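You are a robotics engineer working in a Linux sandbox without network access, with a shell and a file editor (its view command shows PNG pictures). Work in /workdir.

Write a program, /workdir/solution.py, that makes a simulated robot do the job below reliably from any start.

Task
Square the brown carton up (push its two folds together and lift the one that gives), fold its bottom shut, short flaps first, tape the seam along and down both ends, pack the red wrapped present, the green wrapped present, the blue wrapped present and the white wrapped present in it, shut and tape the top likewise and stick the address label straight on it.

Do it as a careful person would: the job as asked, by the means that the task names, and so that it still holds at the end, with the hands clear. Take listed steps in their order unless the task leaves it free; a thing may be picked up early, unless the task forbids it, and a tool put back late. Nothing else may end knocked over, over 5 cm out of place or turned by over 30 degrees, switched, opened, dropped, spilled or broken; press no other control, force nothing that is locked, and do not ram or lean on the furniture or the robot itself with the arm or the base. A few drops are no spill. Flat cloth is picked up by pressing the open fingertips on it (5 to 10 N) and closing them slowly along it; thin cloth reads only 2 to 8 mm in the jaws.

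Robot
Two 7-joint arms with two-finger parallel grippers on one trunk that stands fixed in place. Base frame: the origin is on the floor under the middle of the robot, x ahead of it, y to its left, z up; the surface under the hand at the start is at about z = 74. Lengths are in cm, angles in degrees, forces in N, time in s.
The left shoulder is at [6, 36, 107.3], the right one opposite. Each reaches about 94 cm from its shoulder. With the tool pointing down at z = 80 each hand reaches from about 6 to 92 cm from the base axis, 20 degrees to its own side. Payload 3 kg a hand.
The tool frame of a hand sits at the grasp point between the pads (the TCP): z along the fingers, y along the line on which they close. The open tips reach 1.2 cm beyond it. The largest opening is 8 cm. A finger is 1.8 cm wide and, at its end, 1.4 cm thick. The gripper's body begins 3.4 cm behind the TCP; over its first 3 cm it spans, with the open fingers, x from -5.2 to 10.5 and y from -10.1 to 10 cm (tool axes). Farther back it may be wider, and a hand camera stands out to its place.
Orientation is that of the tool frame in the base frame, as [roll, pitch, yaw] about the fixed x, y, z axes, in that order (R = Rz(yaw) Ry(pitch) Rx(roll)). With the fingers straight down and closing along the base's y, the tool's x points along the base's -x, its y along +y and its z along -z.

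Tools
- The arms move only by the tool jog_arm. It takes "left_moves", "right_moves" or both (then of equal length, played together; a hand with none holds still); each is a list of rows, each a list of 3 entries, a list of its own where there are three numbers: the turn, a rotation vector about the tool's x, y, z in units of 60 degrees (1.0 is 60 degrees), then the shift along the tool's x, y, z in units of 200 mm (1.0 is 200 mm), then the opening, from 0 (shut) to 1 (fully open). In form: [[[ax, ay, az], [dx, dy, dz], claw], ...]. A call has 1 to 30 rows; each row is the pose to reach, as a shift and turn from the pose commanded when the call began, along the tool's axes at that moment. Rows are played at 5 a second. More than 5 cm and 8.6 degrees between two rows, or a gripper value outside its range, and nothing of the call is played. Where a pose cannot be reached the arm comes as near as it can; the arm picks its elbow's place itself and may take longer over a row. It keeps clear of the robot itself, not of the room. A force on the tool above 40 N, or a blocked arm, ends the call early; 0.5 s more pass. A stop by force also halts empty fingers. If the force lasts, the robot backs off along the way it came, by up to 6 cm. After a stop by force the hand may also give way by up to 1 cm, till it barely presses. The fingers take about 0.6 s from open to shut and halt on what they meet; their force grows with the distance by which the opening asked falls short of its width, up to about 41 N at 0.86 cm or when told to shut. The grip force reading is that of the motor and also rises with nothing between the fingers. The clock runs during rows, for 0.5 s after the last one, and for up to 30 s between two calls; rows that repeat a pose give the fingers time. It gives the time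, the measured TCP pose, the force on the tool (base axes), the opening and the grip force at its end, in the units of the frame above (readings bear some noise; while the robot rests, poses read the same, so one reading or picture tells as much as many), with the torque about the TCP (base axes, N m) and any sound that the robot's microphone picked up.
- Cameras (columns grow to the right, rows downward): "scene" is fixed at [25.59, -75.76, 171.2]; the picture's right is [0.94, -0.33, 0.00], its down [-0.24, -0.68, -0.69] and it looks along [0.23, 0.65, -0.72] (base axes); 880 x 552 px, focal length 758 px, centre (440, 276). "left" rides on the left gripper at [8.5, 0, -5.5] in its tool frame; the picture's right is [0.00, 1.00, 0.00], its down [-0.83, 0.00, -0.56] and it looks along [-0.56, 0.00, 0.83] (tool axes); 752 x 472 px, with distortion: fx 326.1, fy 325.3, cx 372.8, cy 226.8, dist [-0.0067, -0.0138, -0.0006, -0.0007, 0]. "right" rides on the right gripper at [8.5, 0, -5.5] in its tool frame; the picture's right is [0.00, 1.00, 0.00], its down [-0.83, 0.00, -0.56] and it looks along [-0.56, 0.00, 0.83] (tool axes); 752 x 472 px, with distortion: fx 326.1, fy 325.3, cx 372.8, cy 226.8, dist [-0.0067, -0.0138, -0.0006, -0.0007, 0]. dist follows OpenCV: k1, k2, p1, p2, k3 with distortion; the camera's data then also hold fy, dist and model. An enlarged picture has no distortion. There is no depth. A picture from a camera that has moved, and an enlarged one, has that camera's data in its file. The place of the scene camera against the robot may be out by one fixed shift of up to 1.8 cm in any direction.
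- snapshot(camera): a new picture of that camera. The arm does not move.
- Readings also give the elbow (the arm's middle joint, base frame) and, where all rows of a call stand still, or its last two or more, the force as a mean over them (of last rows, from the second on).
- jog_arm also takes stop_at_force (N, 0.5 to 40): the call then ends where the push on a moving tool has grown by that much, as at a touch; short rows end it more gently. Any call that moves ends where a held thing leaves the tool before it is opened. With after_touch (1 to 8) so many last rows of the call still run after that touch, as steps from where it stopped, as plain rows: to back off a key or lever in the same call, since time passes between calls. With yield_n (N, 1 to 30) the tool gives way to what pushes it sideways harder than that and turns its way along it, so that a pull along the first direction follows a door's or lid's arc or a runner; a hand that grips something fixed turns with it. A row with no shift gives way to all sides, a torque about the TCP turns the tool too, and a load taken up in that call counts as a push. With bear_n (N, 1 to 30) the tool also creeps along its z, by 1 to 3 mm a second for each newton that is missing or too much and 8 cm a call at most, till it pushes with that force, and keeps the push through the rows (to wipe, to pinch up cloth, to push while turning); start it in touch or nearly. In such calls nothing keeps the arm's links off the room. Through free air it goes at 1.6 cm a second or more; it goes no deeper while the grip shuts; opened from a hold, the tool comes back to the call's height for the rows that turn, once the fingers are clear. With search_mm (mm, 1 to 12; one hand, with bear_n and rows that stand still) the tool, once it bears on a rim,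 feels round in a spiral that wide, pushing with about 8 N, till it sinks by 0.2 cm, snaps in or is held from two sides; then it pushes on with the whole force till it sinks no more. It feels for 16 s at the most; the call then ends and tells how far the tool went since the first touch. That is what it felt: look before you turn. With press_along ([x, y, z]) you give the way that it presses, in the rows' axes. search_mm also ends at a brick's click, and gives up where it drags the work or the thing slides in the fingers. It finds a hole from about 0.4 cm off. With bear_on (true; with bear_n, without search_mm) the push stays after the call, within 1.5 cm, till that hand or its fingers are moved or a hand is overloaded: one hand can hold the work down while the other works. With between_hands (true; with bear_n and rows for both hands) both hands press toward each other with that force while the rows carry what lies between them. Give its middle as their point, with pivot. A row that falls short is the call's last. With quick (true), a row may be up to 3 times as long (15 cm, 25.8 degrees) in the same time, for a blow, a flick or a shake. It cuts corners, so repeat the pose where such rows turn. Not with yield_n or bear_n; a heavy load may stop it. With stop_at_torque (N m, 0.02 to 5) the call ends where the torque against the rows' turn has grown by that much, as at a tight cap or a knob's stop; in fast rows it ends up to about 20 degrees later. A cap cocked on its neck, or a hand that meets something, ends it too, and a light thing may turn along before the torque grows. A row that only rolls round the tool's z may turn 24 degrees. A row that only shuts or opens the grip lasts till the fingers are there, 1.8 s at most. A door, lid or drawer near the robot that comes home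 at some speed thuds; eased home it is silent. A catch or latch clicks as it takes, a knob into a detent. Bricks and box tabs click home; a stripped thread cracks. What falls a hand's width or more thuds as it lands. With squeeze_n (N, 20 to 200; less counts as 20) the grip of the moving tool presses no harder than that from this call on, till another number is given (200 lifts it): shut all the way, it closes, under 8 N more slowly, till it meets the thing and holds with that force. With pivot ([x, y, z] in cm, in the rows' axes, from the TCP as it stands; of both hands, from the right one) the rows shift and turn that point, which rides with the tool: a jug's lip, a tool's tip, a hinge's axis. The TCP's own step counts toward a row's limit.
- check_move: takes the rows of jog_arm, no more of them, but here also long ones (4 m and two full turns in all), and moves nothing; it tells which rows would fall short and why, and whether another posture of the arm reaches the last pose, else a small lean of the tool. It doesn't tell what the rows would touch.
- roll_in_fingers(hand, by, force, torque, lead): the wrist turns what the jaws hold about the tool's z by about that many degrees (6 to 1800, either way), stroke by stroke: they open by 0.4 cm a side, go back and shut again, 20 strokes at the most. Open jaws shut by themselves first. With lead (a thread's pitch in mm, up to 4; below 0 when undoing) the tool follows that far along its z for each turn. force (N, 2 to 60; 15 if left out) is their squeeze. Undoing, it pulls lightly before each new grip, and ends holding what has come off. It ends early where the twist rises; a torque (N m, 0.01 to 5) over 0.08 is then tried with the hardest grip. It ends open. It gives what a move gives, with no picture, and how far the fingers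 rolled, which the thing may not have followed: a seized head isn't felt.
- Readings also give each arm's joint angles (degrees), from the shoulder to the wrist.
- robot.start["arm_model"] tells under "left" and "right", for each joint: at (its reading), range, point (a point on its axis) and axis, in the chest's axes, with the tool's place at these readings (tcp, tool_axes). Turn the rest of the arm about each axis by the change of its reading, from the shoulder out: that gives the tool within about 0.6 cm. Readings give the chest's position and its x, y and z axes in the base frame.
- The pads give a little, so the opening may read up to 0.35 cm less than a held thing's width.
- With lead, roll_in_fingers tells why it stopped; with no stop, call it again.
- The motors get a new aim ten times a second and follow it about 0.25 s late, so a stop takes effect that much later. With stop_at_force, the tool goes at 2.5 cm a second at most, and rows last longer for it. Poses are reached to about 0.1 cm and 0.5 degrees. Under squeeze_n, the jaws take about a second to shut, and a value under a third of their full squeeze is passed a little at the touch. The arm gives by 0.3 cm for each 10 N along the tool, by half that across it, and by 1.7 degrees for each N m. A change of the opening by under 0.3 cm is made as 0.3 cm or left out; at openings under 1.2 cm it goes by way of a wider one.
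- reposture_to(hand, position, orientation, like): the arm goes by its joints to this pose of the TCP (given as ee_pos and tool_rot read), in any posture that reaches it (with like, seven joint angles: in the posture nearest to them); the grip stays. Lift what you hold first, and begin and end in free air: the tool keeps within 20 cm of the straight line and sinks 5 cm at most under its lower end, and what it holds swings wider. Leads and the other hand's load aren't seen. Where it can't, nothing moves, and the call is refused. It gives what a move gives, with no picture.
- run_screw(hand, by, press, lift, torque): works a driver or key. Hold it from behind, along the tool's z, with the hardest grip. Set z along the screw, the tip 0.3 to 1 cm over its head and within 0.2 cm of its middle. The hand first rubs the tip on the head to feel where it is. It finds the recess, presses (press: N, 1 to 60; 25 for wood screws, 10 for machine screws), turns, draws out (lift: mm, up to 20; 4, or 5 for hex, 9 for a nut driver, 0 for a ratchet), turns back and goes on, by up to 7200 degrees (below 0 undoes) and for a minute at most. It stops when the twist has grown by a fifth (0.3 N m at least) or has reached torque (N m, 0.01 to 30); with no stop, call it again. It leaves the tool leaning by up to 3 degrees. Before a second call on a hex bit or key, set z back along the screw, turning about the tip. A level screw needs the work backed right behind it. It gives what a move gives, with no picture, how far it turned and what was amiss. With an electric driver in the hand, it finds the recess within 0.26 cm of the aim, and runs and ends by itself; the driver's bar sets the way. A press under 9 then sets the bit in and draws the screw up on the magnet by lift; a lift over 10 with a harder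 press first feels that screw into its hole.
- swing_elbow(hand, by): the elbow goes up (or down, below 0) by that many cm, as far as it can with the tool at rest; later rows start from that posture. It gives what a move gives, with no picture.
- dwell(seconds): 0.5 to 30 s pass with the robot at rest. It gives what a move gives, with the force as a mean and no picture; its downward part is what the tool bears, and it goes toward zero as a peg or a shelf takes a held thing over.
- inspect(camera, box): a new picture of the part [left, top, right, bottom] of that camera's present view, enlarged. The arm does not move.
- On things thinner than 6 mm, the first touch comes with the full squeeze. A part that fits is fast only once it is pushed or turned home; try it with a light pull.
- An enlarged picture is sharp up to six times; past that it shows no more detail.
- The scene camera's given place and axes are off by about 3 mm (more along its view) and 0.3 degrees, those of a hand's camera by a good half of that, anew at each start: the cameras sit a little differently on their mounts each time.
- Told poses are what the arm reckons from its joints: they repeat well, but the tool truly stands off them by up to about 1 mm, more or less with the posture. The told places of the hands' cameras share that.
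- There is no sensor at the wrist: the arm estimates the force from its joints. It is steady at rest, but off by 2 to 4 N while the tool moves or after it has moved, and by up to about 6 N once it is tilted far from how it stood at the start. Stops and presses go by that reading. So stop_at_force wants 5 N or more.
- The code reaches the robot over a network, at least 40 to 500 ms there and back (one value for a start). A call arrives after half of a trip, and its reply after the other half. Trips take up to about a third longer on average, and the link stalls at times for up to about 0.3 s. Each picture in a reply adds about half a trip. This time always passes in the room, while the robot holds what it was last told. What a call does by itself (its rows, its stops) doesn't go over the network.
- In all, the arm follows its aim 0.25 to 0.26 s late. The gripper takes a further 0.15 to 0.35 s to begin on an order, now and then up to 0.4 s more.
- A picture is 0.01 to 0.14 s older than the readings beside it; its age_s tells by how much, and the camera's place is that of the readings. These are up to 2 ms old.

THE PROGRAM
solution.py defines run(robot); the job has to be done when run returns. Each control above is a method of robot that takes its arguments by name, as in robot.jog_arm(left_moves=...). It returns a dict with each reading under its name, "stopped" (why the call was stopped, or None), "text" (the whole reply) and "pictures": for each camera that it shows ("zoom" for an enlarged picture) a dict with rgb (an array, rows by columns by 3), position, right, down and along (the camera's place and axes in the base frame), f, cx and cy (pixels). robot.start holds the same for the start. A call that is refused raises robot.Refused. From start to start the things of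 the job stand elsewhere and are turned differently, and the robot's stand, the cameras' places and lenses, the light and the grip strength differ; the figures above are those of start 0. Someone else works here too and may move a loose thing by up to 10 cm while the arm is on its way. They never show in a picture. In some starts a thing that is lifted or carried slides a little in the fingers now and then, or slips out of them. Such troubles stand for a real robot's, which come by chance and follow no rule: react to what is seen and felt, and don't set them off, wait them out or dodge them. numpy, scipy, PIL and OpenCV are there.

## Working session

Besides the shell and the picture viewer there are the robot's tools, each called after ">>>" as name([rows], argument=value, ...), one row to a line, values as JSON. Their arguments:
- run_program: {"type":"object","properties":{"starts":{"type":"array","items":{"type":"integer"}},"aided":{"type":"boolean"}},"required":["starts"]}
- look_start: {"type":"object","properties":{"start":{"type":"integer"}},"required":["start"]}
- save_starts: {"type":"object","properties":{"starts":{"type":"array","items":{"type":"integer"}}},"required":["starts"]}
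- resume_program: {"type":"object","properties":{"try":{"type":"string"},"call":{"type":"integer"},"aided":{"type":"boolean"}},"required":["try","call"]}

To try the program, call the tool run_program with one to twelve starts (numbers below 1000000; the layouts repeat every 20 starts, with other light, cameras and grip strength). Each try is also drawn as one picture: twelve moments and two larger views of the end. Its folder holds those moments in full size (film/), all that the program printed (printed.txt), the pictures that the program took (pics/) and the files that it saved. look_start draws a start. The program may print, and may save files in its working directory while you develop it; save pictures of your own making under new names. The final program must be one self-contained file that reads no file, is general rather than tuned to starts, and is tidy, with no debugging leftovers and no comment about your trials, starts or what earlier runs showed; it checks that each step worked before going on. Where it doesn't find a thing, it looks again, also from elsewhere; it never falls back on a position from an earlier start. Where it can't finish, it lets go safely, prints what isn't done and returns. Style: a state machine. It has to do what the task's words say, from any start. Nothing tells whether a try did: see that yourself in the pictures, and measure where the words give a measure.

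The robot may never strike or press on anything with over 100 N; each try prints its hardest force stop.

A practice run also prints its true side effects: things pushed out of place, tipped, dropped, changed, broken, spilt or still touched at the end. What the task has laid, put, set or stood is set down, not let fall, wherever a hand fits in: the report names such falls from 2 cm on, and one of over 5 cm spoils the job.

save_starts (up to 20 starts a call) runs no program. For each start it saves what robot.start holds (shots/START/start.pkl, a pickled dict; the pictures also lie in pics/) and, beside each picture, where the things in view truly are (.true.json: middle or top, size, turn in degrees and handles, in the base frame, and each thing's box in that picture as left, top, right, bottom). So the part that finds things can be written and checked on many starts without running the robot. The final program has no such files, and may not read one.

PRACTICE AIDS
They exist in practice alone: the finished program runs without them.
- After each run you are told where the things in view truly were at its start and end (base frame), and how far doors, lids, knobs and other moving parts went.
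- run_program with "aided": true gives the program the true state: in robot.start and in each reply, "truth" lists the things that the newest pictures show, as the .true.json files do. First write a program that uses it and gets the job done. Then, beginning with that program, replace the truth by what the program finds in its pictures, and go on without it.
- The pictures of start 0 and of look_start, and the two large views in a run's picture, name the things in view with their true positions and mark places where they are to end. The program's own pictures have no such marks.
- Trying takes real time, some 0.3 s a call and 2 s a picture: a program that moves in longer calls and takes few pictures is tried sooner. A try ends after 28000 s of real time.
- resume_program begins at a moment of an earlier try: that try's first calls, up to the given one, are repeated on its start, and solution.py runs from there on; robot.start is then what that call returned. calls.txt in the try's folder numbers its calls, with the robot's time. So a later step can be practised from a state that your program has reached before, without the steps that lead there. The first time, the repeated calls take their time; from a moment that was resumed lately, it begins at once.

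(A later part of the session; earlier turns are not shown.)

```bash
cd /workdir; cat src/p5*.py; cat src/p7*.py
```

```text
# ---------------------------------------------------------------- hand poses

TIP = vec(0, 0, 1.2)
TIP_EDGE = vec(0.9, 0, 1.2)
CAMERA = Pose([8.5, 0, -5.5], np.column_stack([(0, 1, 0), (-0.8268, 0, -0.5625), (-0.5625, 0, 0.8268)]))
WRIST = vec(0, 0, -21)
SIGN = {LEFT: 1, RIGHT: -1}
SHOULDER = {LEFT: vec(6, 36, 107.3), RIGHT: vec(6, -36, 107.3)}
EASY_REACH = (36, 73)


def tool(point, R, opening=None, offset=TIP):
    """The hand pose that puts its fingertips (or another point of it) there."""
    return Pose(np.asarray(point, float) - R @ offset, R, opening)


def facing(pose):
    """The yaw of a hand that points about down."""
    return bearing(-pose.R[:, 0])


def leaning(yaw, lean):
    """Like down(yaw), with the hand leaning away from its camera."""
    return down(yaw) @ rot(Y, lean)


def aim_camera(position, target, up):
    along = unit(np.subtract(target, position))
    downward = unit(along * (up @ along) - up)
    return Pose(position, np.column_stack([np.cross(downward, along), downward, along])) @ CAMERA.inv()


def within_reach(hand, pose):
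    """The pose, shifted on the level if it is too far from the shoulder or too near to it."""
    offset = pose @ WRIST - SHOULDER[hand]
    distance = np.hypot(*offset[:2])
    wanted = np.clip(distance, *np.sqrt(np.maximum(np.square(EASY_REACH) - offset[2] ** 2, 0)))
    return pose.moved(vec(*offset[:2], 0) * (wanted / distance - 1))


def left_wrist_bend(pose):
    """Seen from above, how far the fingers point to the right of the left arm's line; near 0 the wrist locks."""
    return wrap(bearing(pose @ WRIST - SHOULDER[LEFT]) - bearing(pose.R[:, 2]))


def overlook(sign, centre, z, yaw=65):
    """Fingers down beside the centre, on the left (+1) or right, the camera looking across it."""
    return Pose([*(centre[:2] - 13 * heading(-sign * yaw)[:2]), z], down(-sign * yaw), 8)


# In the flat carton's frame; sign +1 is the fold beside the short panel, the one that gives.

FLAT_HALF, FLAT_CREASE = 18.5, vec(3.5, 0, 0.35)
FOLD_CONTACT = vec(-0.9, 0, 0.5)


def beside_fold(sign, gap, z=1.4):
    return Pose([-sign * (FLAT_HALF + 0.9 + gap), 0, z], down(90 - 90 * sign), 4)


def fold_lifted(angle, preload):
    return beside_fold(1, -preload).moved(22 * vec(1 - cos(angle), 0, sin(angle)))


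def folds_opened(sign, corner, roll, tilt):
    """At a fold while the tube, opened to this corner angle, rolls on its lower crease."""
    if sign > 0:
        point = vec(-22 * cos(corner - roll) - 0.5, 0, 22 * sin(corner - roll))
        lean = rot(X, -0.25 * tilt) @ rot(Y, -0.83 * tilt)  # askew, or the left wrist would come straight
    else:
        point, lean = vec(15 * cos(roll) + 0.1, 0, 15 * sin(roll) + 0.5), rot(Y, tilt)
    return tool(FLAT_CREASE + point, lean @ down(90 - 90 * sign), 4, FOLD_CONTACT)


def at_lying_flap(out, rise, pitch=62, opening=5):
    """In a frame on the crease of the lying tube's upper bottom flap, x into the tube."""
    return Pose([-out, 0, rise], rot(Y, -pitch) @ down(-90), opening)


# In the standing carton's frame.

def against_flap(angle, radius, tilt, half_width, face):
    """(inward, up) from the crease of a fingertip that touches a flap's outer (+1) or inner (-1) face."""
    normal, corner = vec(cos(angle), -sin(angle)), half_width * vec(cos(tilt), sin(tilt))
    on_flap = radius * vec(sin(angle), cos(angle)) - (face + 1) * SKIN * normal
    return on_flap - face * corner * np.clip(3 * normal @ corner, -1, 1)


def at_short(end, y, inward, z):
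    """Shut fingers over a short flap."""
    return tool([end * (11 - inward), y, z], rot(Y, 35 * end) @ down(-90), 0)


def push_short(end, y, angle):
    return at_short(end, y, *against_flap(angle, np.interp(angle, (90, 128), (4.5, 4)), 35, 1.4, 1))


def at_long(side, inward, z, tilt):
    return tool([0, side * (7.5 - inward), z + LONG_CREASE], rot(X, -side * tilt) @ down(-90 * side), 0)


def push_long_in(side, angle):
    radius, tilt = np.interp(angle, (-20, 0, 50, 90), (7, 6.5, 6.5, 5)), np.interp(angle, (30, 90), (35, 50))
    return at_long(side, *against_flap(angle, radius, tilt, 0.9, 1), tilt)


def push_long_out(side, angle):
    return at_long(side, *against_flap(angle, 6, 10, 0.9, -1), 10)


def on_long_flap(angle, radius):
    """(distance from the seam, height) of a point on a long flap's outer face."""
    return (HALF_WIDTH - radius * sin(angle) + SKIN * cos(angle),
            LONG_CREASE + radius * cos(angle) + SKIN * sin(angle))


def pinch_right_flap(angle):
    return Pose([0, -HALF_WIDTH + 5.5 * sin(angle), 5.9], down(0), 4)


def press_short_flaps(x, z, lean):
    """One finger on each short flap, close to the left long flap."""
    return tool([x, 4.4 + z * sin(lean), z], rot(X, -lean) @ down(-90), 8)


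def on_long_edge(side, angle, rise=-0.5, tilt=None):
    """Shut fingertips on a long flap's free edge: pushing its face instead would tip the carton over."""
    tilt = tilt or np.interp(angle, (0, 40, 60, 90), (20, 35, 35, 55))
    (y, z), slope = on_long_flap(angle, FLAP - 0.9), max(tilt, 90 - angle)
    return tool([-2.8 * side, side * (y - 0.9 * cos(slope)), z + 0.9 * sin(slope) + rise],
                rot(X, -side * tilt) @ down(-90 * side), 0)


def on_long_flaps(angle, rise=0):
    """At the near end, one finger on each long flap."""
    y, z = on_long_flap(angle, 5.3)
    return tool([-7, 0, z + rise], rot(Y, -15) @ down(0), min(2 * y, 8), TIP_EDGE)


def hold_beside_tape(rise):
    return tool([5, 4.5, LID + rise], rot(X, -25) @ down(-90), 5, TIP_EDGE)


GUN_GRIP = Pose([-4.1, -1.77, 0], leaning(0, 8), 0)
GUN_BESIDE_WALL = -(HALF_WIDTH + SKIN + 4)


def gun_raised(share):
    """In the frame in which the gun lies: raised about its nose and rolled, so that it does not sag in the jaws."""
    R, nose = rot(Y, 20 * share) @ rot(X, 55 * share), GUN_ROLLER - 2.9 * Z
    return tool(nose + np.hypot(*R[:2, 2]) * Z, R, offset=nose)


def gun_way(first, last):
    """The gun's frames from one to the other, with its roller on a straight line."""
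    roller = Pose(GUN_ROLLER)
    return [(first @ roller).toward(last @ roller, share) @ roller.inv() for share in np.linspace(0, 1, 7)]


def gun_on_lid(x, rise, tilt, y=0):
    """The gun's frame with its roller's axis at x on the seam, the handle tilted toward -x."""
    return tool([x, y, LID + rise], rot(Y, -tilt) @ np.column_stack([-Z, X, -Y]), offset=GUN_ROLLER)


def on_gun_roll(gun, yaw, lean):
    """Shut fingertips on top of the roll of a gun that lies flat, leans or stands on its rim."""
    top = min(2.6 / max(abs(gun.R[2, 2]), 0.1), 5.4 / max(np.hypot(*gun.R[:2, 2]), 0.1))
    hub = gun @ (GUN_HUB.mean(0) * (1, 1, 0))
    return tool(hub + top * Z, rot(np.cross(hub - SHOULDER[RIGHT], Z), lean) @ down(yaw), 0)


def on_gun_tail(lean, twist, back=0):
    """In the gun's frame: at the end of its handle, where the gun can swing between the pads."""
    return tool([-13.2, -1.77, 0], leaning(0, lean) @ rot(Z, twist), 6, (0.4 + back) * Z)


def lay_by_tail(slope, lean, twist):
    """In the frame in which the gun is to lie: its nose is on the table and its handle this far from upright."""
    rise = 29.6 * cos(slope) + 3.1 * sin(slope) - 2.9
    return Pose([15.4 - 28.6 * sin(slope), -1.77, rise], leaning(0, lean) @ rot(Z, twist), 0)


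FLIP_GRIP_Z, FLIP_Z, FLIP_END_Z = TABLE + 11.2, TABLE + 18.5, TABLE + 6.7


def squeeze_wall(side, z, turn, gap, yaw=0):
    """Open fingertips on a long wall of a carton turned about its cross axis; z counts from the frame."""
    tilt, carton = 15 * cos(turn), Pose([0, 0, z], rot(Z, yaw) @ rot(Y, turn))
    point = [0, side * (HALF_WIDTH + SKIN + gap + 0.9 * abs(sin(tilt))), 0]
    return carton @ tool(point, rot(X, -side * (90 - tilt)) @ down(-90 * side), 8)


def lay_label(skew, angle, opening=0, back=0):
    """Holding the label's near end while the rest, standing on its far end, is tipped to this angle."""
    bend = [5.2 - 7.6 * cos(angle), 3.6, LID + 7.6 * sin(angle)]
    held = tool(bend, rot(Y, skew / 5 - 38 - 12 * angle / 57) @ down(-90), opening, TIP + (2.4 + back) * Z)
    return held @ tool(TIP, rot(Y, skew), opening)


def under_label(skew, inward, rise, opening):
    """In the label's frame, with the lower finger's tip this far past its free end, the hand skewed to the left."""
    return tool([LABEL[0, 0] + inward, 0, rise], rot(Y, -50) @ leaning(-90, skew), opening, TIP - opening / 2 * Y)


# ---------------------------------------------------------------- the robot

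class Trouble(Exception):
    """A step did not work."""


class Slip(Trouble):
    """What a hand carried has left it."""


class Arms:
    """Moves the hands through poses in the base frame and keeps their readings."""

    def __init__(self, robot):
        self.robot, self.sounds, self.table_colour = robot, [], {}
        self.read(robot.start)
        self.aim, self.trail, self.stopped = dict(self.pose), [], set()

    def read(self, reply):
        self.sounds += str(reply.get('heard') or '').replace(',', ' ').split()
        if 'left_ee_pos' in reply:
            self.pose = {hand: Pose(reply[f'{hand}_ee_pos'],
                                    Rotation.from_euler('xyz', reply[f'{hand}_tool_rot'], degrees=True).as_matrix(),
                                    reply[f'{hand}_opening']) for hand in HANDS}
            self.force = {hand: np.array(reply[f'{hand}_force']) for hand in HANDS}
            self.squeeze = {hand: reply[f'{hand}_grasp_force'] for hand in HANDS}
            self.joints = {hand: np.array(reply[f'{hand}_joint angles']) for hand in HANDS}

    def call(self, tool_name, **arguments):
        try:
            reply = getattr(self.robot, tool_name)(**arguments)
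        except self.robot.Refused as refusal:
            raise Trouble(f'{tool_name} was refused: {refusal}')
        self.read(reply)
        return reply

    def rows(self, paths, step, turn):
        """The hands' paths in step with each other, cut into rows of at most step cm and turn degrees."""
        rows = [dict(self.aim)]
        for index in range(max(map(len, paths.values()))):
            start = rows[-1]
            goal = {**start, **{hand: path[min(index, len(path) - 1)] for hand, path in paths.items()}}
            count = int(np.ceil(max(max(np.divide(start[hand].gap(goal[hand]), (step, turn))) for hand in paths)
                                - 1e-6)) or 1
            rows += [{hand: start[hand].toward(goal[hand], share) for hand in HANDS}
                     for share in np.arange(1, count + 1) / count]
        return rows[1:]

    def move(self, left=None, right=None, step=3.5, turn=8, **options):
        """Go through these poses; True if stop_at_force ended the move at a touch."""
        paths = {hand: path if isinstance(path, list) else [path]
                 for hand, path in zip(HANDS, (left, right)) if path is not None}
        rows = self.rows(paths, step, turn)
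        for part in np.array_split(rows, -(-len(rows) // 30)):
            moves = {f'{hand}_moves': [self.jog_row(hand, row[hand]) for row in part] for hand in paths}
            reply = self.call('jog_arm', **moves, **options)
            problem = reply['stopped'] or next((key for key in reply if 'out of reach' in key), None)
            passed = [self.aim, *part]
            if not problem:
                self.trail += passed[:-1]
                self.aim = dict(part[-1])
                continue
            nearest = np.argmin([sum(row[hand].gap(self.pose[hand])[0] for hand in paths) for row in passed])
            self.trail += passed[:nearest]
            self.stopped.update(HANDS)
            self.aim = {hand: self.pose[hand].jaws(passed[nearest][hand].opening) for hand in HANDS}
            if 'as much as was asked' in problem:
                return True
            raise (Slip if 'left the tool' in problem else Trouble)(problem.split(';')[0])
        return False

    def jog_row(self, hand, pose):
        change = self.aim[hand].inv() @ pose
        return [(rotvec(change.R) / 60).tolist(), (change.p / 20).tolist(), float(np.clip(pose.opening / 8, 0, 1))]

    def move_both(self, frame, pose_of, stations, **options):
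        """Mirrored moves: pose_of(sign, *station) in the frame, for each station in turn."""
        return self.move(**{hand: [frame @ pose_of(sign, *np.atleast_1d(station)) for station in stations]
                            for hand, sign in SIGN.items()}, **options)

    def travel(self, above, **goals):
        """Up to this height, across, and down to the goals in free air, where an aim lost in a stop is set right."""
        self.move(**{hand: [self.aim[hand].up(max(above - self.aim[hand].p[2], 0)),
                            goal.up(max(above - goal.p[2], 0)), goal] for hand, goal in goals.items()})
        for hand in self.stopped & set(goals):
            self.aim[hand] = self.pose[hand].jaws(goals[hand].opening)
        self.stopped -= set(goals)

    @contextmanager
    def carrying(self):
        """Should a move fail in here, what the hands still hold is taken back the way it came."""
        self.trail = []
        try:
            yield
        except Trouble as trouble:
            if self.trail and not isinstance(trouble, Slip):
                self.move(**{hand: [row[hand] for row in self.trail[::-1]] for hand in HANDS}, stop_at_force=25)
            raise

    def withdraw(self, hand, height):
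        """Open the fingers if they hold something, feel back along them and rise to this height."""
        aim, width = self.aim[hand], self.pose[hand].opening
        if aim.p[2] < height - 1:
            if aim.opening < width - 0.1:
                self.grip(hand, width + 1.5)
            self.move(**{hand: self.aim[hand].moved(-6 * aim.R[:, 2])}, stop_at_force=15)
            self.move(**{hand: self.aim[hand].up(max(height - self.aim[hand].p[2], 0))}, step=1.5)

    def grip(self, hand, opening, **options):
        """The opening that the fingers come to."""
        self.move(**{hand: self.aim[hand].jaws(opening)}, **options)
        return self.pose[hand].opening

    def unwind(self):
        """With the fingers down in free air: bring arms that have wound themselves up back to elbow up."""
        for hand, sign in SIGN.items():
            aim, third = self.aim[hand], 10 + 10 * sign
            if abs(self.joints[hand][2] - third) > 25 or abs(self.joints[hand][4]) > 60:
                like = [0, 10, third, 115, 0, 55, float(sign * facing(aim) + 20)]
                self.call('reposture_to', hand=hand, position=aim.p.tolist(), like=like,
                          orientation=Rotation.from_matrix(aim.R).as_euler('xyz', degrees=True).tolist())

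    def look(self, hand, hidden=()):
        other = LEFT if hand == RIGHT else RIGHT
        picture = self.call('snapshot', camera=hand)['pictures'][hand]
        view = View(picture, hand_at(self.pose[hand])[:3] + hand_at(self.pose[other]) + list(hidden))
        if hand not in self.table_colour:
            self.table_colour[hand] = view.table_colour()
        view.balance(self.table_colour[hand])
        return view
```

```bash
cd /workdir; cat src/p6*.py; ls runs/067_start192 runs/067_start192/pics | tail -60
```

```text
# ---------------------------------------------------------------- room to work in

WALL = box((0, 120), (0, 50), (0, 100))
LEAFLET = box((0, 15), (-21, 21), (0, 28.2))


def cloud(solids):
    """Points about 1.5 cm apart on the lines between each solid's corners, as far as they are low enough to hit."""
    points = []
    for solid in solids:
        first, second = np.triu_indices(len(solid))
        shares = np.linspace(0, 1, 7)[:, None, None]
        points.append((solid[first] * shares + solid[second] * (1 - shares)).reshape(-1, 3))
    points = np.concatenate(points)
    rim = np.concatenate(solids)
    points = np.vstack([rim, points[np.unique(np.floor(points / 2.5), axis=0, return_index=True)[1]]])
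    return points[points[:, 2] < TABLE + 30]


def clearances(points, things):
    """Distance of the points from each (frame, solid), below 0 inside it."""
    distances = []
    for frame, solid in things:
        local = frame.inv() @ points
        beyond = np.maximum(solid.min(0) - local, local - solid.max(0))
        if solid is GUN_ROLL:
            beyond = np.c_[np.hypot(*(local - solid.mean(0))[:, :2].T) - 5.4, beyond[:, 2]]
        distances.append((np.linalg.norm(np.maximum(beyond, 0), axis=1) + np.minimum(beyond.max(1), 0)).min())
    return np.array(distances)


def room_beside(carton, grasp):
    """How far a hand that comes down to this pose stays from the carton."""
    return clearances(cloud(hand_at(grasp) + hand_at(grasp.up(4))), carton.parts()).min()


def wrist_strain(pose):
    """Small while the left wrist is well within its range."""
    turn = wrap(facing(pose) + 55)
    return (turn / 130) ** 8 + abs(turn) / 1000


class Scene:
    """Where the things around the carton are."""

    def __init__(self):
        self.edge = self.right_end = self.left_end = None
        self.leaflet = self.gun = self.gun_home = self.label = self.feeder = self.board = None
        self.presents = {}

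    def small_things(self):
        things = [(self.feeder, FEEDER), (self.label, UNDER_LABEL), (self.board, BOARD)]
        things += [(self.gun, part) for part in (GUN_HANDLE, GUN_ROLL, GUN_NOSE)]
        things += [(present.frame, present_solid(present.size)) for present in self.presents.values() if present]
        return [(frame, solid) for frame, solid in things if frame is not None]

    def obstacles(self):
        things = self.small_things() + [(level(0, self.left_end, 0), WALL)]
        if self.leaflet:
            things.append((self.leaflet @ Pose([0, 0, 0], rot(Y, LEAFLET_LEAN)), LEAFLET))
        return things

    def crowding(self, points, carton=None, room=2.5):
        return np.sum(np.maximum(room - clearances(points, self.obstacles() + (carton.parts() if carton else [])), 0) ** 2)

    def best_place(self, poses, solids, yaws, wish, lacks=lambda frame: ()):
        """(x, y, yaw) of a level frame in which these (hand, pose) pairs and solids have room and easy reach."""
        points = cloud(solids + [solid for _, pose in poses for solid in hand_at(pose)])
        wrists = np.array([pose @ WRIST for _, pose in poses])
        shoulders = np.array([SHOULDER[hand] for hand, _ in poses])

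        def comfort(p):
            frame = level(*p, 0)
            reach = np.linalg.norm(frame @ wrists - shoulders, axis=1)
            from_other = np.hypot(*(frame @ wrists - shoulders * (1, -1, 1))[:, :2].T)
            excess = vec((EASY_REACH[0] - reach.min()) / 5, 30 - reach.min(), (reach.max() - EASY_REACH[1]) / 3,
                         26 - from_other.min(), self.edge + 15 - p[0], yaws[0] - p[2], p[2] - yaws[1], *lacks(frame))
            detour = np.sum(((p - wish) / (30, 30, 60)) ** 2)
            return -self.crowding(frame @ points) - np.sum(np.maximum(excess, 0) ** 2) - detour
        starts = [start for yaw in np.linspace(*yaws, 4) for start in sorted(
            box(self.edge + np.arange(15, 30, 4), wish[1] + np.arange(-16, 17, 4), (yaw,)), key=comfort)[-2:]]
        return max((climb(comfort, start, (2, 2, 4), 3) for start in starts), key=lambda result: result[1])[0]

    def place_for_squaring(self, flat):
        table = level(0, 0, 0)
        poses = [(hand, table @ beside_fold(sign, 1)) for hand, sign in SIGN.items()]
        poses.append((LEFT, level(-1, -5, 90, TABLE + 14) @ at_lying_flap(12, 0)))
        return level(*self.best_place(poses, [table @ FLAT], (-95, -72), vec(*flat.p[:2], -85)))

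    def risk(self, poses, carton):
        """Under 1 if the right arm has room and reach for these poses."""
        solids, excess = [], []
        for pose in poses:
            wrist, hand = pose @ WRIST, hand_at(pose)
            reach, elbow = np.linalg.norm(wrist - SHOULDER[RIGHT]), (wrist + SHOULDER[RIGHT]) / 2 + 6 * Z
            solids += hand + [np.vstack([end + 5 * CORNERS for end in (wrist, elbow)])]
            excess += [3 * (TABLE + 0.3 - np.concatenate(hand)[:, 2].min()), (33 - reach) / 2, reach - 76,
                       (abs(wrap(facing(pose) - 40)) - 130) / 5, 20 * (0.6 + pose.R[2, 2])]
        return self.crowding(cloud(solids), carton, 1.2) + np.sum(np.maximum(excess, 0) ** 2)

    def safest(self, options, poses_of, carton):
        """The option with the most upright hand among those that are safe, None if there is none."""
        options = sorted(options, key=lambda option: poses_of(*option)[0].R[2, 2])
        return next((option for option in options if self.risk(poses_of(*option), carton) < 1), None)

    def pull_for(self, gun, carton):
        """How to shift a fallen gun: off its rim, out from behind the carton, or toward its place."""
        away, solids = -carton.frame.R[:, 1], gun_solids(gun)
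        if abs(gun.R[2, 2]) < 0.5:
            side = -8 * unit(gun.R[:, 2] * (1, 1, 0))
            return min((side, -side), key=lambda way: self.crowding(cloud(solids) + way, carton, 1) - way @ side / 50)
        beside = min((np.concatenate(solids) - carton.frame.p) @ away)
        if beside < 10:
            return away * (14 - beside)
        way = (self.gun_home.p - gun.p) * (1, 1, 0)
        way += away * max(18 - beside - way @ away, 0)
        return way * min(1, 15 / np.linalg.norm(way))

    def place_on_board(self, yaw, grip, size, carton):
        """The frame with the most room for a present that the left hand holds at this pose within it."""
        def cost(place):
            solids = hand_at(place @ grip) + [place @ present_solid(size)]
            return self.crowding(cloud(solids), carton, 3) + wrist_strain(place @ grip)
        return min((level(*(self.board @ point)[:2], yaw + turn, TABLE + BOARD[-1, 2])
                    for point in box((-5.5, 0, 5.5), (-4.5, 0, 4.5), (0,)) for turn in (0, -45, 45)), key=cost)

    def way_to_slide(self, flat, goal):
        """Frames of the flat carton on a way that bends round what it would meet."""
        outline = cloud([FLAT])

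        def way(bend):
            return [flat.toward(goal, share).moved(vec(*bend, 0) * sin(180 * share))
                    for share in np.linspace(0, 1, 13)[1:]]
        bend, _ = climb(lambda b: -sum(self.crowding(frame @ outline) for frame in way(b)) - b @ b / 4,
                        (0, 0), (2, 2), 2)
        return way(bend)

    def place_for_taping(self, z, wish):
        """For the bottom, with the carton on its flaps, there must also be room to turn it over."""
        frame = level(0, 0, 0, z)
        guns = frame @ [gun_on_lid(*station) for station in (
            (14, -6, 0, GUN_BESIDE_WALL), (14, -6, 0), (12.4, 2.8, 0), (-13.2, -1.8, 66), (-13.2, 1.2, 55),
            (-12, -5, 66), (-15, -5, 30), (-15, -4, 10, GUN_BESIDE_WALL))]
        poses = [(RIGHT, gun @ GUN_GRIP) for gun in guns]
        solids = [solid for gun in guns for solid in gun_solids(gun)] + [drum(0, 0, 14, (TABLE, TABLE + 8))]
        if z == ON_FLAPS:
            poses += [(hand, squeeze_wall(sign, height, turn, 1.5)) for hand, sign in SIGN.items()
                      for height, turn in ((FLIP_GRIP_Z, 0), (FLIP_END_Z, 180))]
            solids.append(box((-11, 11), (-15.5, 15.5), (TABLE + 6, TABLE + 10)))

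        to_gun = unit((self.gun_home @ GUN_GRIP @ WRIST - SHOULDER[RIGHT]) * (1, 1, 0))

        def lacks(place):
            """Room for the gun's handle beside the right shoulder, and for the right arm beside the left wrist."""
            handle, wrist = place @ guns[3] @ GUN_TAIL, place @ frame @ on_long_flaps(90) @ WRIST
            return (2 * ((12.5 if z == ON_FLAPS else 9.5) - np.hypot(*(handle - SHOULDER[RIGHT])[:2])),
                    20 - np.cross(to_gun, wrist - SHOULDER[RIGHT])[2])
        return level(*self.best_place(poses, solids, (0, 21 if z == ON_FLAPS else 28), vec(*wish[:2], 15), lacks), z)
349_right.json
349_right.png
387_left.json
387_left.png
388_right.json
388_right.png
391_left.json
391_left.png
392_right.json
392_right.png
406_left.json
406_left.png
409_left.json
409_left.png
410_right.json
410_right.png
413_left.json
413_left.png
415_left.json
415_left.png
417_left.json
417_left.png
419_left.json
419_left.png
421_left.json
421_left.png
422_right.json
422_right.png
425_left.json
425_left.png
427_left.json
427_left.png
429_left.json
429_left.png
431_left.json
431_left.png
433_left.json
433_left.png
434_right.json
434_right.png
438_left.json
438_left.png
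440_left.json
440_left.png
442_left.json
442_left.png
444_left.json
444_left.png
446_left.json
446_left.png
447_right.json
447_right.png
450_left.json
450_left.png
452_left.json
452_left.png
454_left.json
454_left.png
456_left.json
456_left.png
```

```bash
cd /workdir; grep -n "take_label\|stick_label" runs/067_start192/log.txt | head; awk '/STATE take_label/{f=1} f{print; n++} n>45{exit}' runs/067_start192/log.txt | cut -c1-230; ls runs/067_start192/pics | grep png | sed -n '60,100p' | tr '\n' ' '
```

```text
415:== >take_label #339 t724 r[0.3,-3.2,2.0]t0 g[0.3,4.1,2.2]t0 b[0.3,-3.4,5.1]t0 w[0.3,4.0,5.7]t0
416:#340 t727  stand_by:1300 take_label:1942 | r[49.2,-26.1,112.0] F[0,0,1] o7.99 g0 q[13,-20,0,133,0,68,-52]
417:#341 t730  take_label:1944 | l[66.4,19.3,98.5] F[1,-1,0] o7.79 g0 q[13,18,2,107,-1,54,-44]
418:#342 snapshot left take_label:1945
419:#343 snapshot right carton_stayed:1304 take_label:1951
421:#344 t735  take_label:1957 | l[63.4,19.6,89.7] F[2,0,4] o3.47 g0 q[30,20,-16,123,-141,14,65]
422:#345 t740  take_label:1958 | l[66.8,19.5,85.3] F[1,2,1] o3.47 g0 q[26,30,-13,114,-144,14,70]
423:#346 t742  take_label:1959 | l[65.7,19.5,83.9] F[1,0,2] o0.03 g39 q[26,30,-11,116,-146,17,72]
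424:#347 t743  take_label:1960 | l[65.7,19.5,83.9] F[1,1,2] o0.03 g38 q[26,30,-11,116,-146,17,72]
425:#348 t748  take_label:1961 | l[66.8,19.5,95.3] F[0,3,1] o0.03 g39 q[34,19,-24,117,-127,6,50]
288_right.png 294_left.png 295_right.png 303_left.png 304_right.png 313_left.png 314_right.png 321_left.png 322_right.png 342_left.png 343_right.png 347_right.png 349_right.png 387_left.png 388_right.png 391_left.png 392_right.png 406_left.png 409_left.png 410_right.png 413_left.png 415_left.png 417_left.png 419_left.png 421_left.png 422_right.png 425_left.png 427_left.png 429_left.png 431_left.png 433_left.png 434_right.png 438_left.png 440_left.png 442_left.png 444_left.png 446_left.png 447_right.png 450_left.png 452_left.png 454_left.png 
```

```bash
cd /workdir; grep -n -i "label" src/p3*.py | head -40; cat dev/probe.py
```

```text
8:LABEL_Z = TABLE + 7.5
9:LABEL = box((-5.7, 5.7), (-3.8, 3.8), (0,))
10:UNDER_LABEL = box((-5.7, -3.3), (-3.8, 3.8), (-7.5, 0.5))
180:def find_label(views):
181:    """Frame of the label on its feeder, x from its free end, which faces the robot, into the feeder."""
182:    plan = plan_view(views, lambda view: ramp(shade(view), -0.6, 0.3), LABEL_Z)
183:    place, score = spot(plan, [(-1, FEEDER), (1, LABEL)], range(0, 360, 6))
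187:        inside = view.cover([level(*place, LABEL_Z) @ stuck]) & view.seen
189:    place, match = fit(views, paper, lambda p: [level(*p, LABEL_Z) @ stuck], place, (0.5, 0.5, 4), rough=False)
190:    return level(*place, LABEL_Z) if score > 0.55 and match > 0.4 else None
193:def find_label_on_lid(view, guess):
194:    """Frame of the label where it lies flat on the carton."""
195:    place, match = fit([view], lambda view: -cardboard(view), lambda p: [level(*p, guess.p[2]) @ LABEL],
"""Instrumentation around dev/main.py: log.txt (calls), brief.txt (states, estimates vs truth), look_N.pkl, state_N.pkl."""
import sys, glob, pickle, shutil, time, traceback, os, numpy as np
import main as M
from gap import armgap
from main import *
class S: state=''; n=0; t=0; truth={}; now={}; elbow=0; looks=[]; minm=(99,'')
LOG=open('log.txt','a'); BR=open('brief.txt','a')
def log(*a): print(*a,file=LOG,flush=True)
def brief(*a): print(*a,file=BR,flush=True); log('==',*a)
r1=lambda v,d=1: str(np.round(np.asarray(v,float),d).tolist()).replace(' ','')
ri=lambda v: str(np.round(np.asarray(v,float)).astype(int).tolist()).replace(' ','')
RANGE=np.array([[-164,164],[-99,99],[-164,164],[6,174],[-164,164],[-33,179],[-209,119]])
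def key(t): return t['name']+(str(t['size'][0]) if t['name']=='wrapped present' else '')
call0=Arms.call
def call(self,name,**k):
    S.n+=1; f=sys._getframe(1); where=[]
    while f:
        if isinstance(f.f_locals.get('self'),Job) and f.f_code.co_name not in('run','f'): where.append('%s:%d'%(f.f_code.co_name,f.f_lineno))
        f=f.f_back
    try: r=call0(self,name,**k)
    except Trouble as e: brief(f'#{S.n} REFUSED',where[:2],str(e)[:200]); raise
    S.t=r.get('t',S.t)
    if r.get('truth'): S.now={key(t):t for t in r['truth']}; S.truth.update(S.now)
    if name in('snapshot','inspect'): log(f'#{S.n} {name} {k.get("camera")}',' '.join(where[:2])); return r
    hands=[h for h in HANDS if h+'_moves' in k or k.get('hand')==h]
    extra=[str(r['stopped'])[:130]] if r.get('stopped') else []
    extra+=[k_+':'+str(v)[:120] for k_,v in r.items() if 'out of reach' in k_ or k_=='heard' and v]
    o=[f'#{S.n} t{S.t:.0f}',name[:3] if name!='jog_arm' else '',' '.join(where[:2])]
    for h in hands:
        if S.state=='tape' and h==RIGHT: o.append('roller'+r1(S.job.carton.frame.inv()@self.pose[h]@GUN_GRIP.inv()@GUN_ROLLER-LID*Z,2)+'FK'+ri(self.force[h]@S.job.carton.frame.R)+('B' if 'bear_n' in k else '')+'M'+r1(np.array(r['right_moment'])@S.job.carton.frame.R,2))
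        o.append(f'| {h[0]}{r1(self.pose[h].p)} F{ri(self.force[h])} o{self.pose[h].opening} g{r[h+"_grasp_force"]:.0f} q{ri(self.joints[h])}')
        m=np.minimum(self.joints[h]-RANGE[:,0],RANGE[:,1]-self.joints[h])
        if m.min()<S.minm[0]: S.minm=(round(m.min()),f'{h[0]}J{m.argmin()+1}#{S.n}')
    g=armgap(self.joints[LEFT],self.joints[RIGHT])
    if g[0]<2.5: extra.append('armgap %.1f %s'%g)
    S.elbow=max(S.elbow,r['left_elbow'][1]); log(*o,*extra)
    odd=[e for e in extra if 'as much as was asked' not in e and not set(e[6:].replace(',',' ').split())<={'rip','snap'}]
    big=[h[0]+ri(self.force[h]) for h in HANDS if np.linalg.norm(self.force[h])>19]
    if odd or big: brief(f'#{S.n}',where[:2],*odd,*big)
    return r
Arms.call=call
from gap import gap as handgap
rows0=Arms.rows
def rows(self,paths,step,turn):
    R=rows0(self,paths,step,turn); worst=(3,'')
    for row in R[::2]+R[-1:]:
        p={**self.aim,**row}
        if p[LEFT].gap(p[RIGHT])[0]<32: worst=min(worst,handgap(p[LEFT],p[RIGHT],worst[0]))
    if worst[0]<2.2 and 'fold_short' not in S.state: brief(f'#{S.n+1} gap',*worst)
    return R
Arms.rows=rows
look0=Arms.look
def look(self,hand,hidden=()):
    v=look0(self,hand,hidden); v.n=S.n
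    pickle.dump(dict(hand=hand,pose=self.pose,hidden=list(hidden),colour=self.table_colour[hand],truth=S.now,position=v.position),open(f'look_{S.n}.pkl','wb'))
    return v
Arms.look=look
def true_carton(T,like):
    try:
        f=vec(*T['brown carton']['centre']); yaw=T['brown carton']['yaw']; th=T['brown carton left wall']['now']
        b=vec(*T['brown carton back wall']['centre']); c=(f+b)/2
    except KeyError: return None
    return c,wrap(yaw-like,180)+like,th
def flaps(T,z):
    e='bottom' if z>88 else 'top'
    return ri([T.get(f'brown carton {w} {e} flap',{}).get('now',999) for w in('front','back','left','right')])
fit0=M.fit_carton
def fitc(views,guess):
    c,m=fit0(views,guess); c.match=m; S.last=c; return c,m
M.fit_carton=fitc
best0=M.best_carton
def best(views,guesses):
    S.last=None; S.area=-1e9; got=best0(views,guesses); c=S.last; m=c.match; p=c.params(); T=S.truth; tc=true_carton(T,p[2])
    o=[f' #{S.n} carton',r1(p[:3]),'z%.0f'%c.frame.p[2],'sh%.0f'%p[3],'L'+ri(p[4:6]),'S'+ri(p[6:]),'m%.2f'%m]
    if tc: o+=['| err',r1(c.frame.R.T@(c.frame.p-tc[0]-4.7*Z)),'%.1f'%(p[2]-tc[1]),'th%.0f'%tc[2],flaps(T,c.frame.p[2])]
    brief(*o); pickle.dump(dict(looks=[v.n for v in views],guesses=guesses,got=c,truth=dict(T)),open(f'fit_{S.n}.pkl','wb')); return got
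M.best_carton=best
def spy(name,truth):
    f0=getattr(M,name)
    def f(*a,**k):
        r=r0=f0(*a,**k)
        if isinstance(r,Present):
            if not np.allclose(r.size,PRESENTS[a[1]]): brief('  tumbled',a[1],r.size)
            r=r.frame
        try: e=truth(r,*a)
        except Exception as x: e=''
        if e is not None: brief(f' #{S.n}',name,a[1] if name=='find_present' else '','NONE' if r is None else (r1([*r.p[:2],r.yaw]) if isinstance(r,Pose) else r1(r)),e)
        return r0
    setattr(M,name,f)
def off(r,k,turn=0,per=360,d=(0,0,0),quiet=True):
    t=S.truth[k]; c=level(*t['centre'][:2],t['yaw'])@vec(*d)
    if r is None: return 'true'+r1(t['centre'])+str(t['yaw'])+' tilt'+str(t.get('tilt'))
    e=[r.p[0]-c[0],r.p[1]-c[1],wrap(r.yaw-t['yaw']-turn,per)]
    return None if quiet and max(map(abs,e[:2]))<0.5 and abs(e[2])<2.5 else 'err'+r1(e)+' z%.1f'%t['centre'][2]
spy('find_flat_carton',lambda r,*a: off(r,'brown carton',d=(7.5,0,0),quiet=False))
spy('find_lying_carton',lambda r,*a: r1(S.truth['brown carton']['centre'])+str(S.truth['brown carton']['yaw'])+' th%.0f'%S.truth['brown carton left wall']['now'])
spy('find_gun',lambda r,*a: off(r,'red tape gun'))
spy('find_label',lambda r,*a: off(r,'address label',90))
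spy('find_label_on_lid',lambda r,*a: off(r,'address label',90,180,quiet=False)+' tilt%d'%S.truth['address label']['tilt'])
spy('find_present',lambda r,v,n,*a: off(r,'wrapped present%.1f'%PRESENTS[n][0],0,90 if n=='green' else 180))
fallen0=M.find_fallen_gun
def fallen(views,guess=None):
    t0=time.time(); g=fallen0(views,guess); t=S.truth.get('red tape gun')
    brief(f' #{S.n} fallen','NONE' if g is None else r1(g.p)+' x'+r1(g.R[:,0],2)+' z'+r1(g.R[:,2],2),'true',t and (t['centre'],t['yaw'],t.get('tilt')),[v.n for v in views],'%.0fs'%(time.time()-t0)); return g
M.find_fallen_gun=fallen
def stowed(job):
    K=job.carton.frame.at_height(TABLE); o=[]
    for n,s in PRESENTS.items():
        t=S.truth.get('wrapped present%.1f'%s[0])
        if t and (f'pack the {n} present' in job.done or n==job.unpacked()[0]): o.append(n[0]+r1(K.inv()@vec(*t['centre']))+'t%d'%t['tilt'])
    return ' '.join(o)
STATES='survey slide_carton square stand_up fold_short_flaps fold_long_flaps hold_flaps_shut take_gun fetch_gun tape check_taped turn_over open_long_flaps pack take_out raise_long_flaps take_label stick_label park look_again'.split()
SOURCE=None
class Stop(BaseException): pass
def run(robot,stop=None,states=STATES,first=None):
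    shutil.copy(M.__file__,'main_used.py'); job=S.job=Job(robot); state='survey'; t0=time.time()
    S.t=robot.start['t']
    if S.t>0.5:
        for f in sorted(glob.glob('/workdir/runs/*/state_*_*.pkl'),key=os.path.getmtime,reverse=True):
            if abs(float(f[:-4].split('_')[-1])-S.t)<1.5 and (not SOURCE or SOURCE in f):
                d=pickle.load(open(f,'rb'))
                if all(d['arms']['pose'][h].gap(job.arms.pose[h])[0]<0.3 for h in HANDS): break
        else: raise SystemExit('no saved state')
        job.__dict__.update(d['job']); job.arms.__dict__.update(d['arms']); S.n=d['n']; S.truth=d['truth']; state=first or d['state']
    def wrap_state(name):
        f0=getattr(Job,name)
        def f(self):
            pickle.dump(dict(job={k:v for k,v in self.__dict__.items() if k!='arms'},arms={k:v for k,v in self.arms.__dict__.items() if k!='robot'},n=S.n,truth=S.truth,state=name),open('state_%d_%.1f.pkl'%(S.n,S.t),'wb'))
            brief(f'>{name} #{S.n} t{S.t:.0f}',stowed(self) if name in('raise_long_flaps','take_label','take_out') or name=='pack' and self.lifted else '')
            S.state=name
            if stop and stop(name,self): raise Stop
            try: return f0(self)
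            except Trouble as e: brief(f'TROUBLE #{S.n}',name,str(e)[:150]); raise
        f.__name__=name; setattr(Job,name,f)
    for name in states: wrap_state(name)
    try: job.run(getattr(job,state))
    except Stop: pass
    except Exception: brief(traceback.format_exc()[-900:]); raise
    finally: brief(f'END #{S.n} t{S.t:.0f} real{time.time()-t0:.0f} elbow{S.elbow:.0f}/{job.scene.left_end or 0:.0f} margin{S.minm} done{len(job.done)}')

# ---- deliberate drops, to practise the recoveries
def sabotage(robot,presents=0,gun=None,plan=None):
    rng=np.random.default_rng(int(abs(np.sum(robot.start['pictures']['left']['rgb'][::7,::7].astype(int))))+int(time.time()))
    names=list(rng.permutation(list(PRESENTS))[:presents])
    D={n:('across',rng.uniform(5,22)) if rng.random()<0.6 else ('down',rng.uniform(10,24)) for n in names}
    if gun: D['gun']=(gun,rng.choice(['out','back']),rng.uniform(0.05,0.95))
    if plan: D=dict(plan)
    brief('sabotage',D); call1=Arms.call
    def call(self,name,**k):
        job=S.job; hit=None
        if name=='jog_arm':
            f=sys._getframe(1); stack=[]
            while f: stack.append(f.f_code.co_name); f=f.f_back
            def poses(h): return [self.aim[h]@Pose(20*np.array(s),Rotation.from_rotvec(np.radians(60*np.array(t))).as_matrix()) for t,s,c in k[h+'_moves']]
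            n=job.unpacked()[0] if job.unpacked() else None
            if S.state=='pack' and n in D and 'left_moves' in k and self.aim[LEFT].opening==0 and self.pose[LEFT].opening>2.5:
                kind,v=D[n]
                for i,p in enumerate(poses(LEFT)):
                    r=np.hypot(*(p.p-job.carton.frame.p)[:2])
                    if p.p[2]>TABLE+8 and (r<v if kind=='across' else r<4 and p.p[2]<TABLE+v): hit=(LEFT,i,n,p); break
            if 'gun' in D and 'carry_gun' in stack and job.end==D['gun'][0] and ('put_gun_back' in stack)==(D['gun'][1]=='back'):
                i=int(D['gun'][2]*len(k['right_moves'])); hit=(RIGHT,i,'gun',poses(RIGHT)[i])
        if not hit: return call1(self,name,**k)
        h,i,n,p=hit; del D[n]; rows=k[h+'_moves']; w=min((self.pose[h].opening+1.0)/8,1); j=max(i-3,0)
        rows=rows[:j]+[[r[0],r[1],w] for r in rows[j:i+2]]; rows+=[rows[-1]]*3
        r=dict(call1(self,name,**{h+'_moves':rows[:30]})); call1(self,name,**{h+'_moves':[[[0,0,0],[0,0,0],0.0]]})
        brief('DROP',n,'at K',r1(job.carton.frame.at_height(TABLE).inv()@p.p),'o',self.pose[h].opening)
        r['stopped']='stopped in row %d (%s hand): the held thing left the tool'%(i,h); return r
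    Arms.call=call
```

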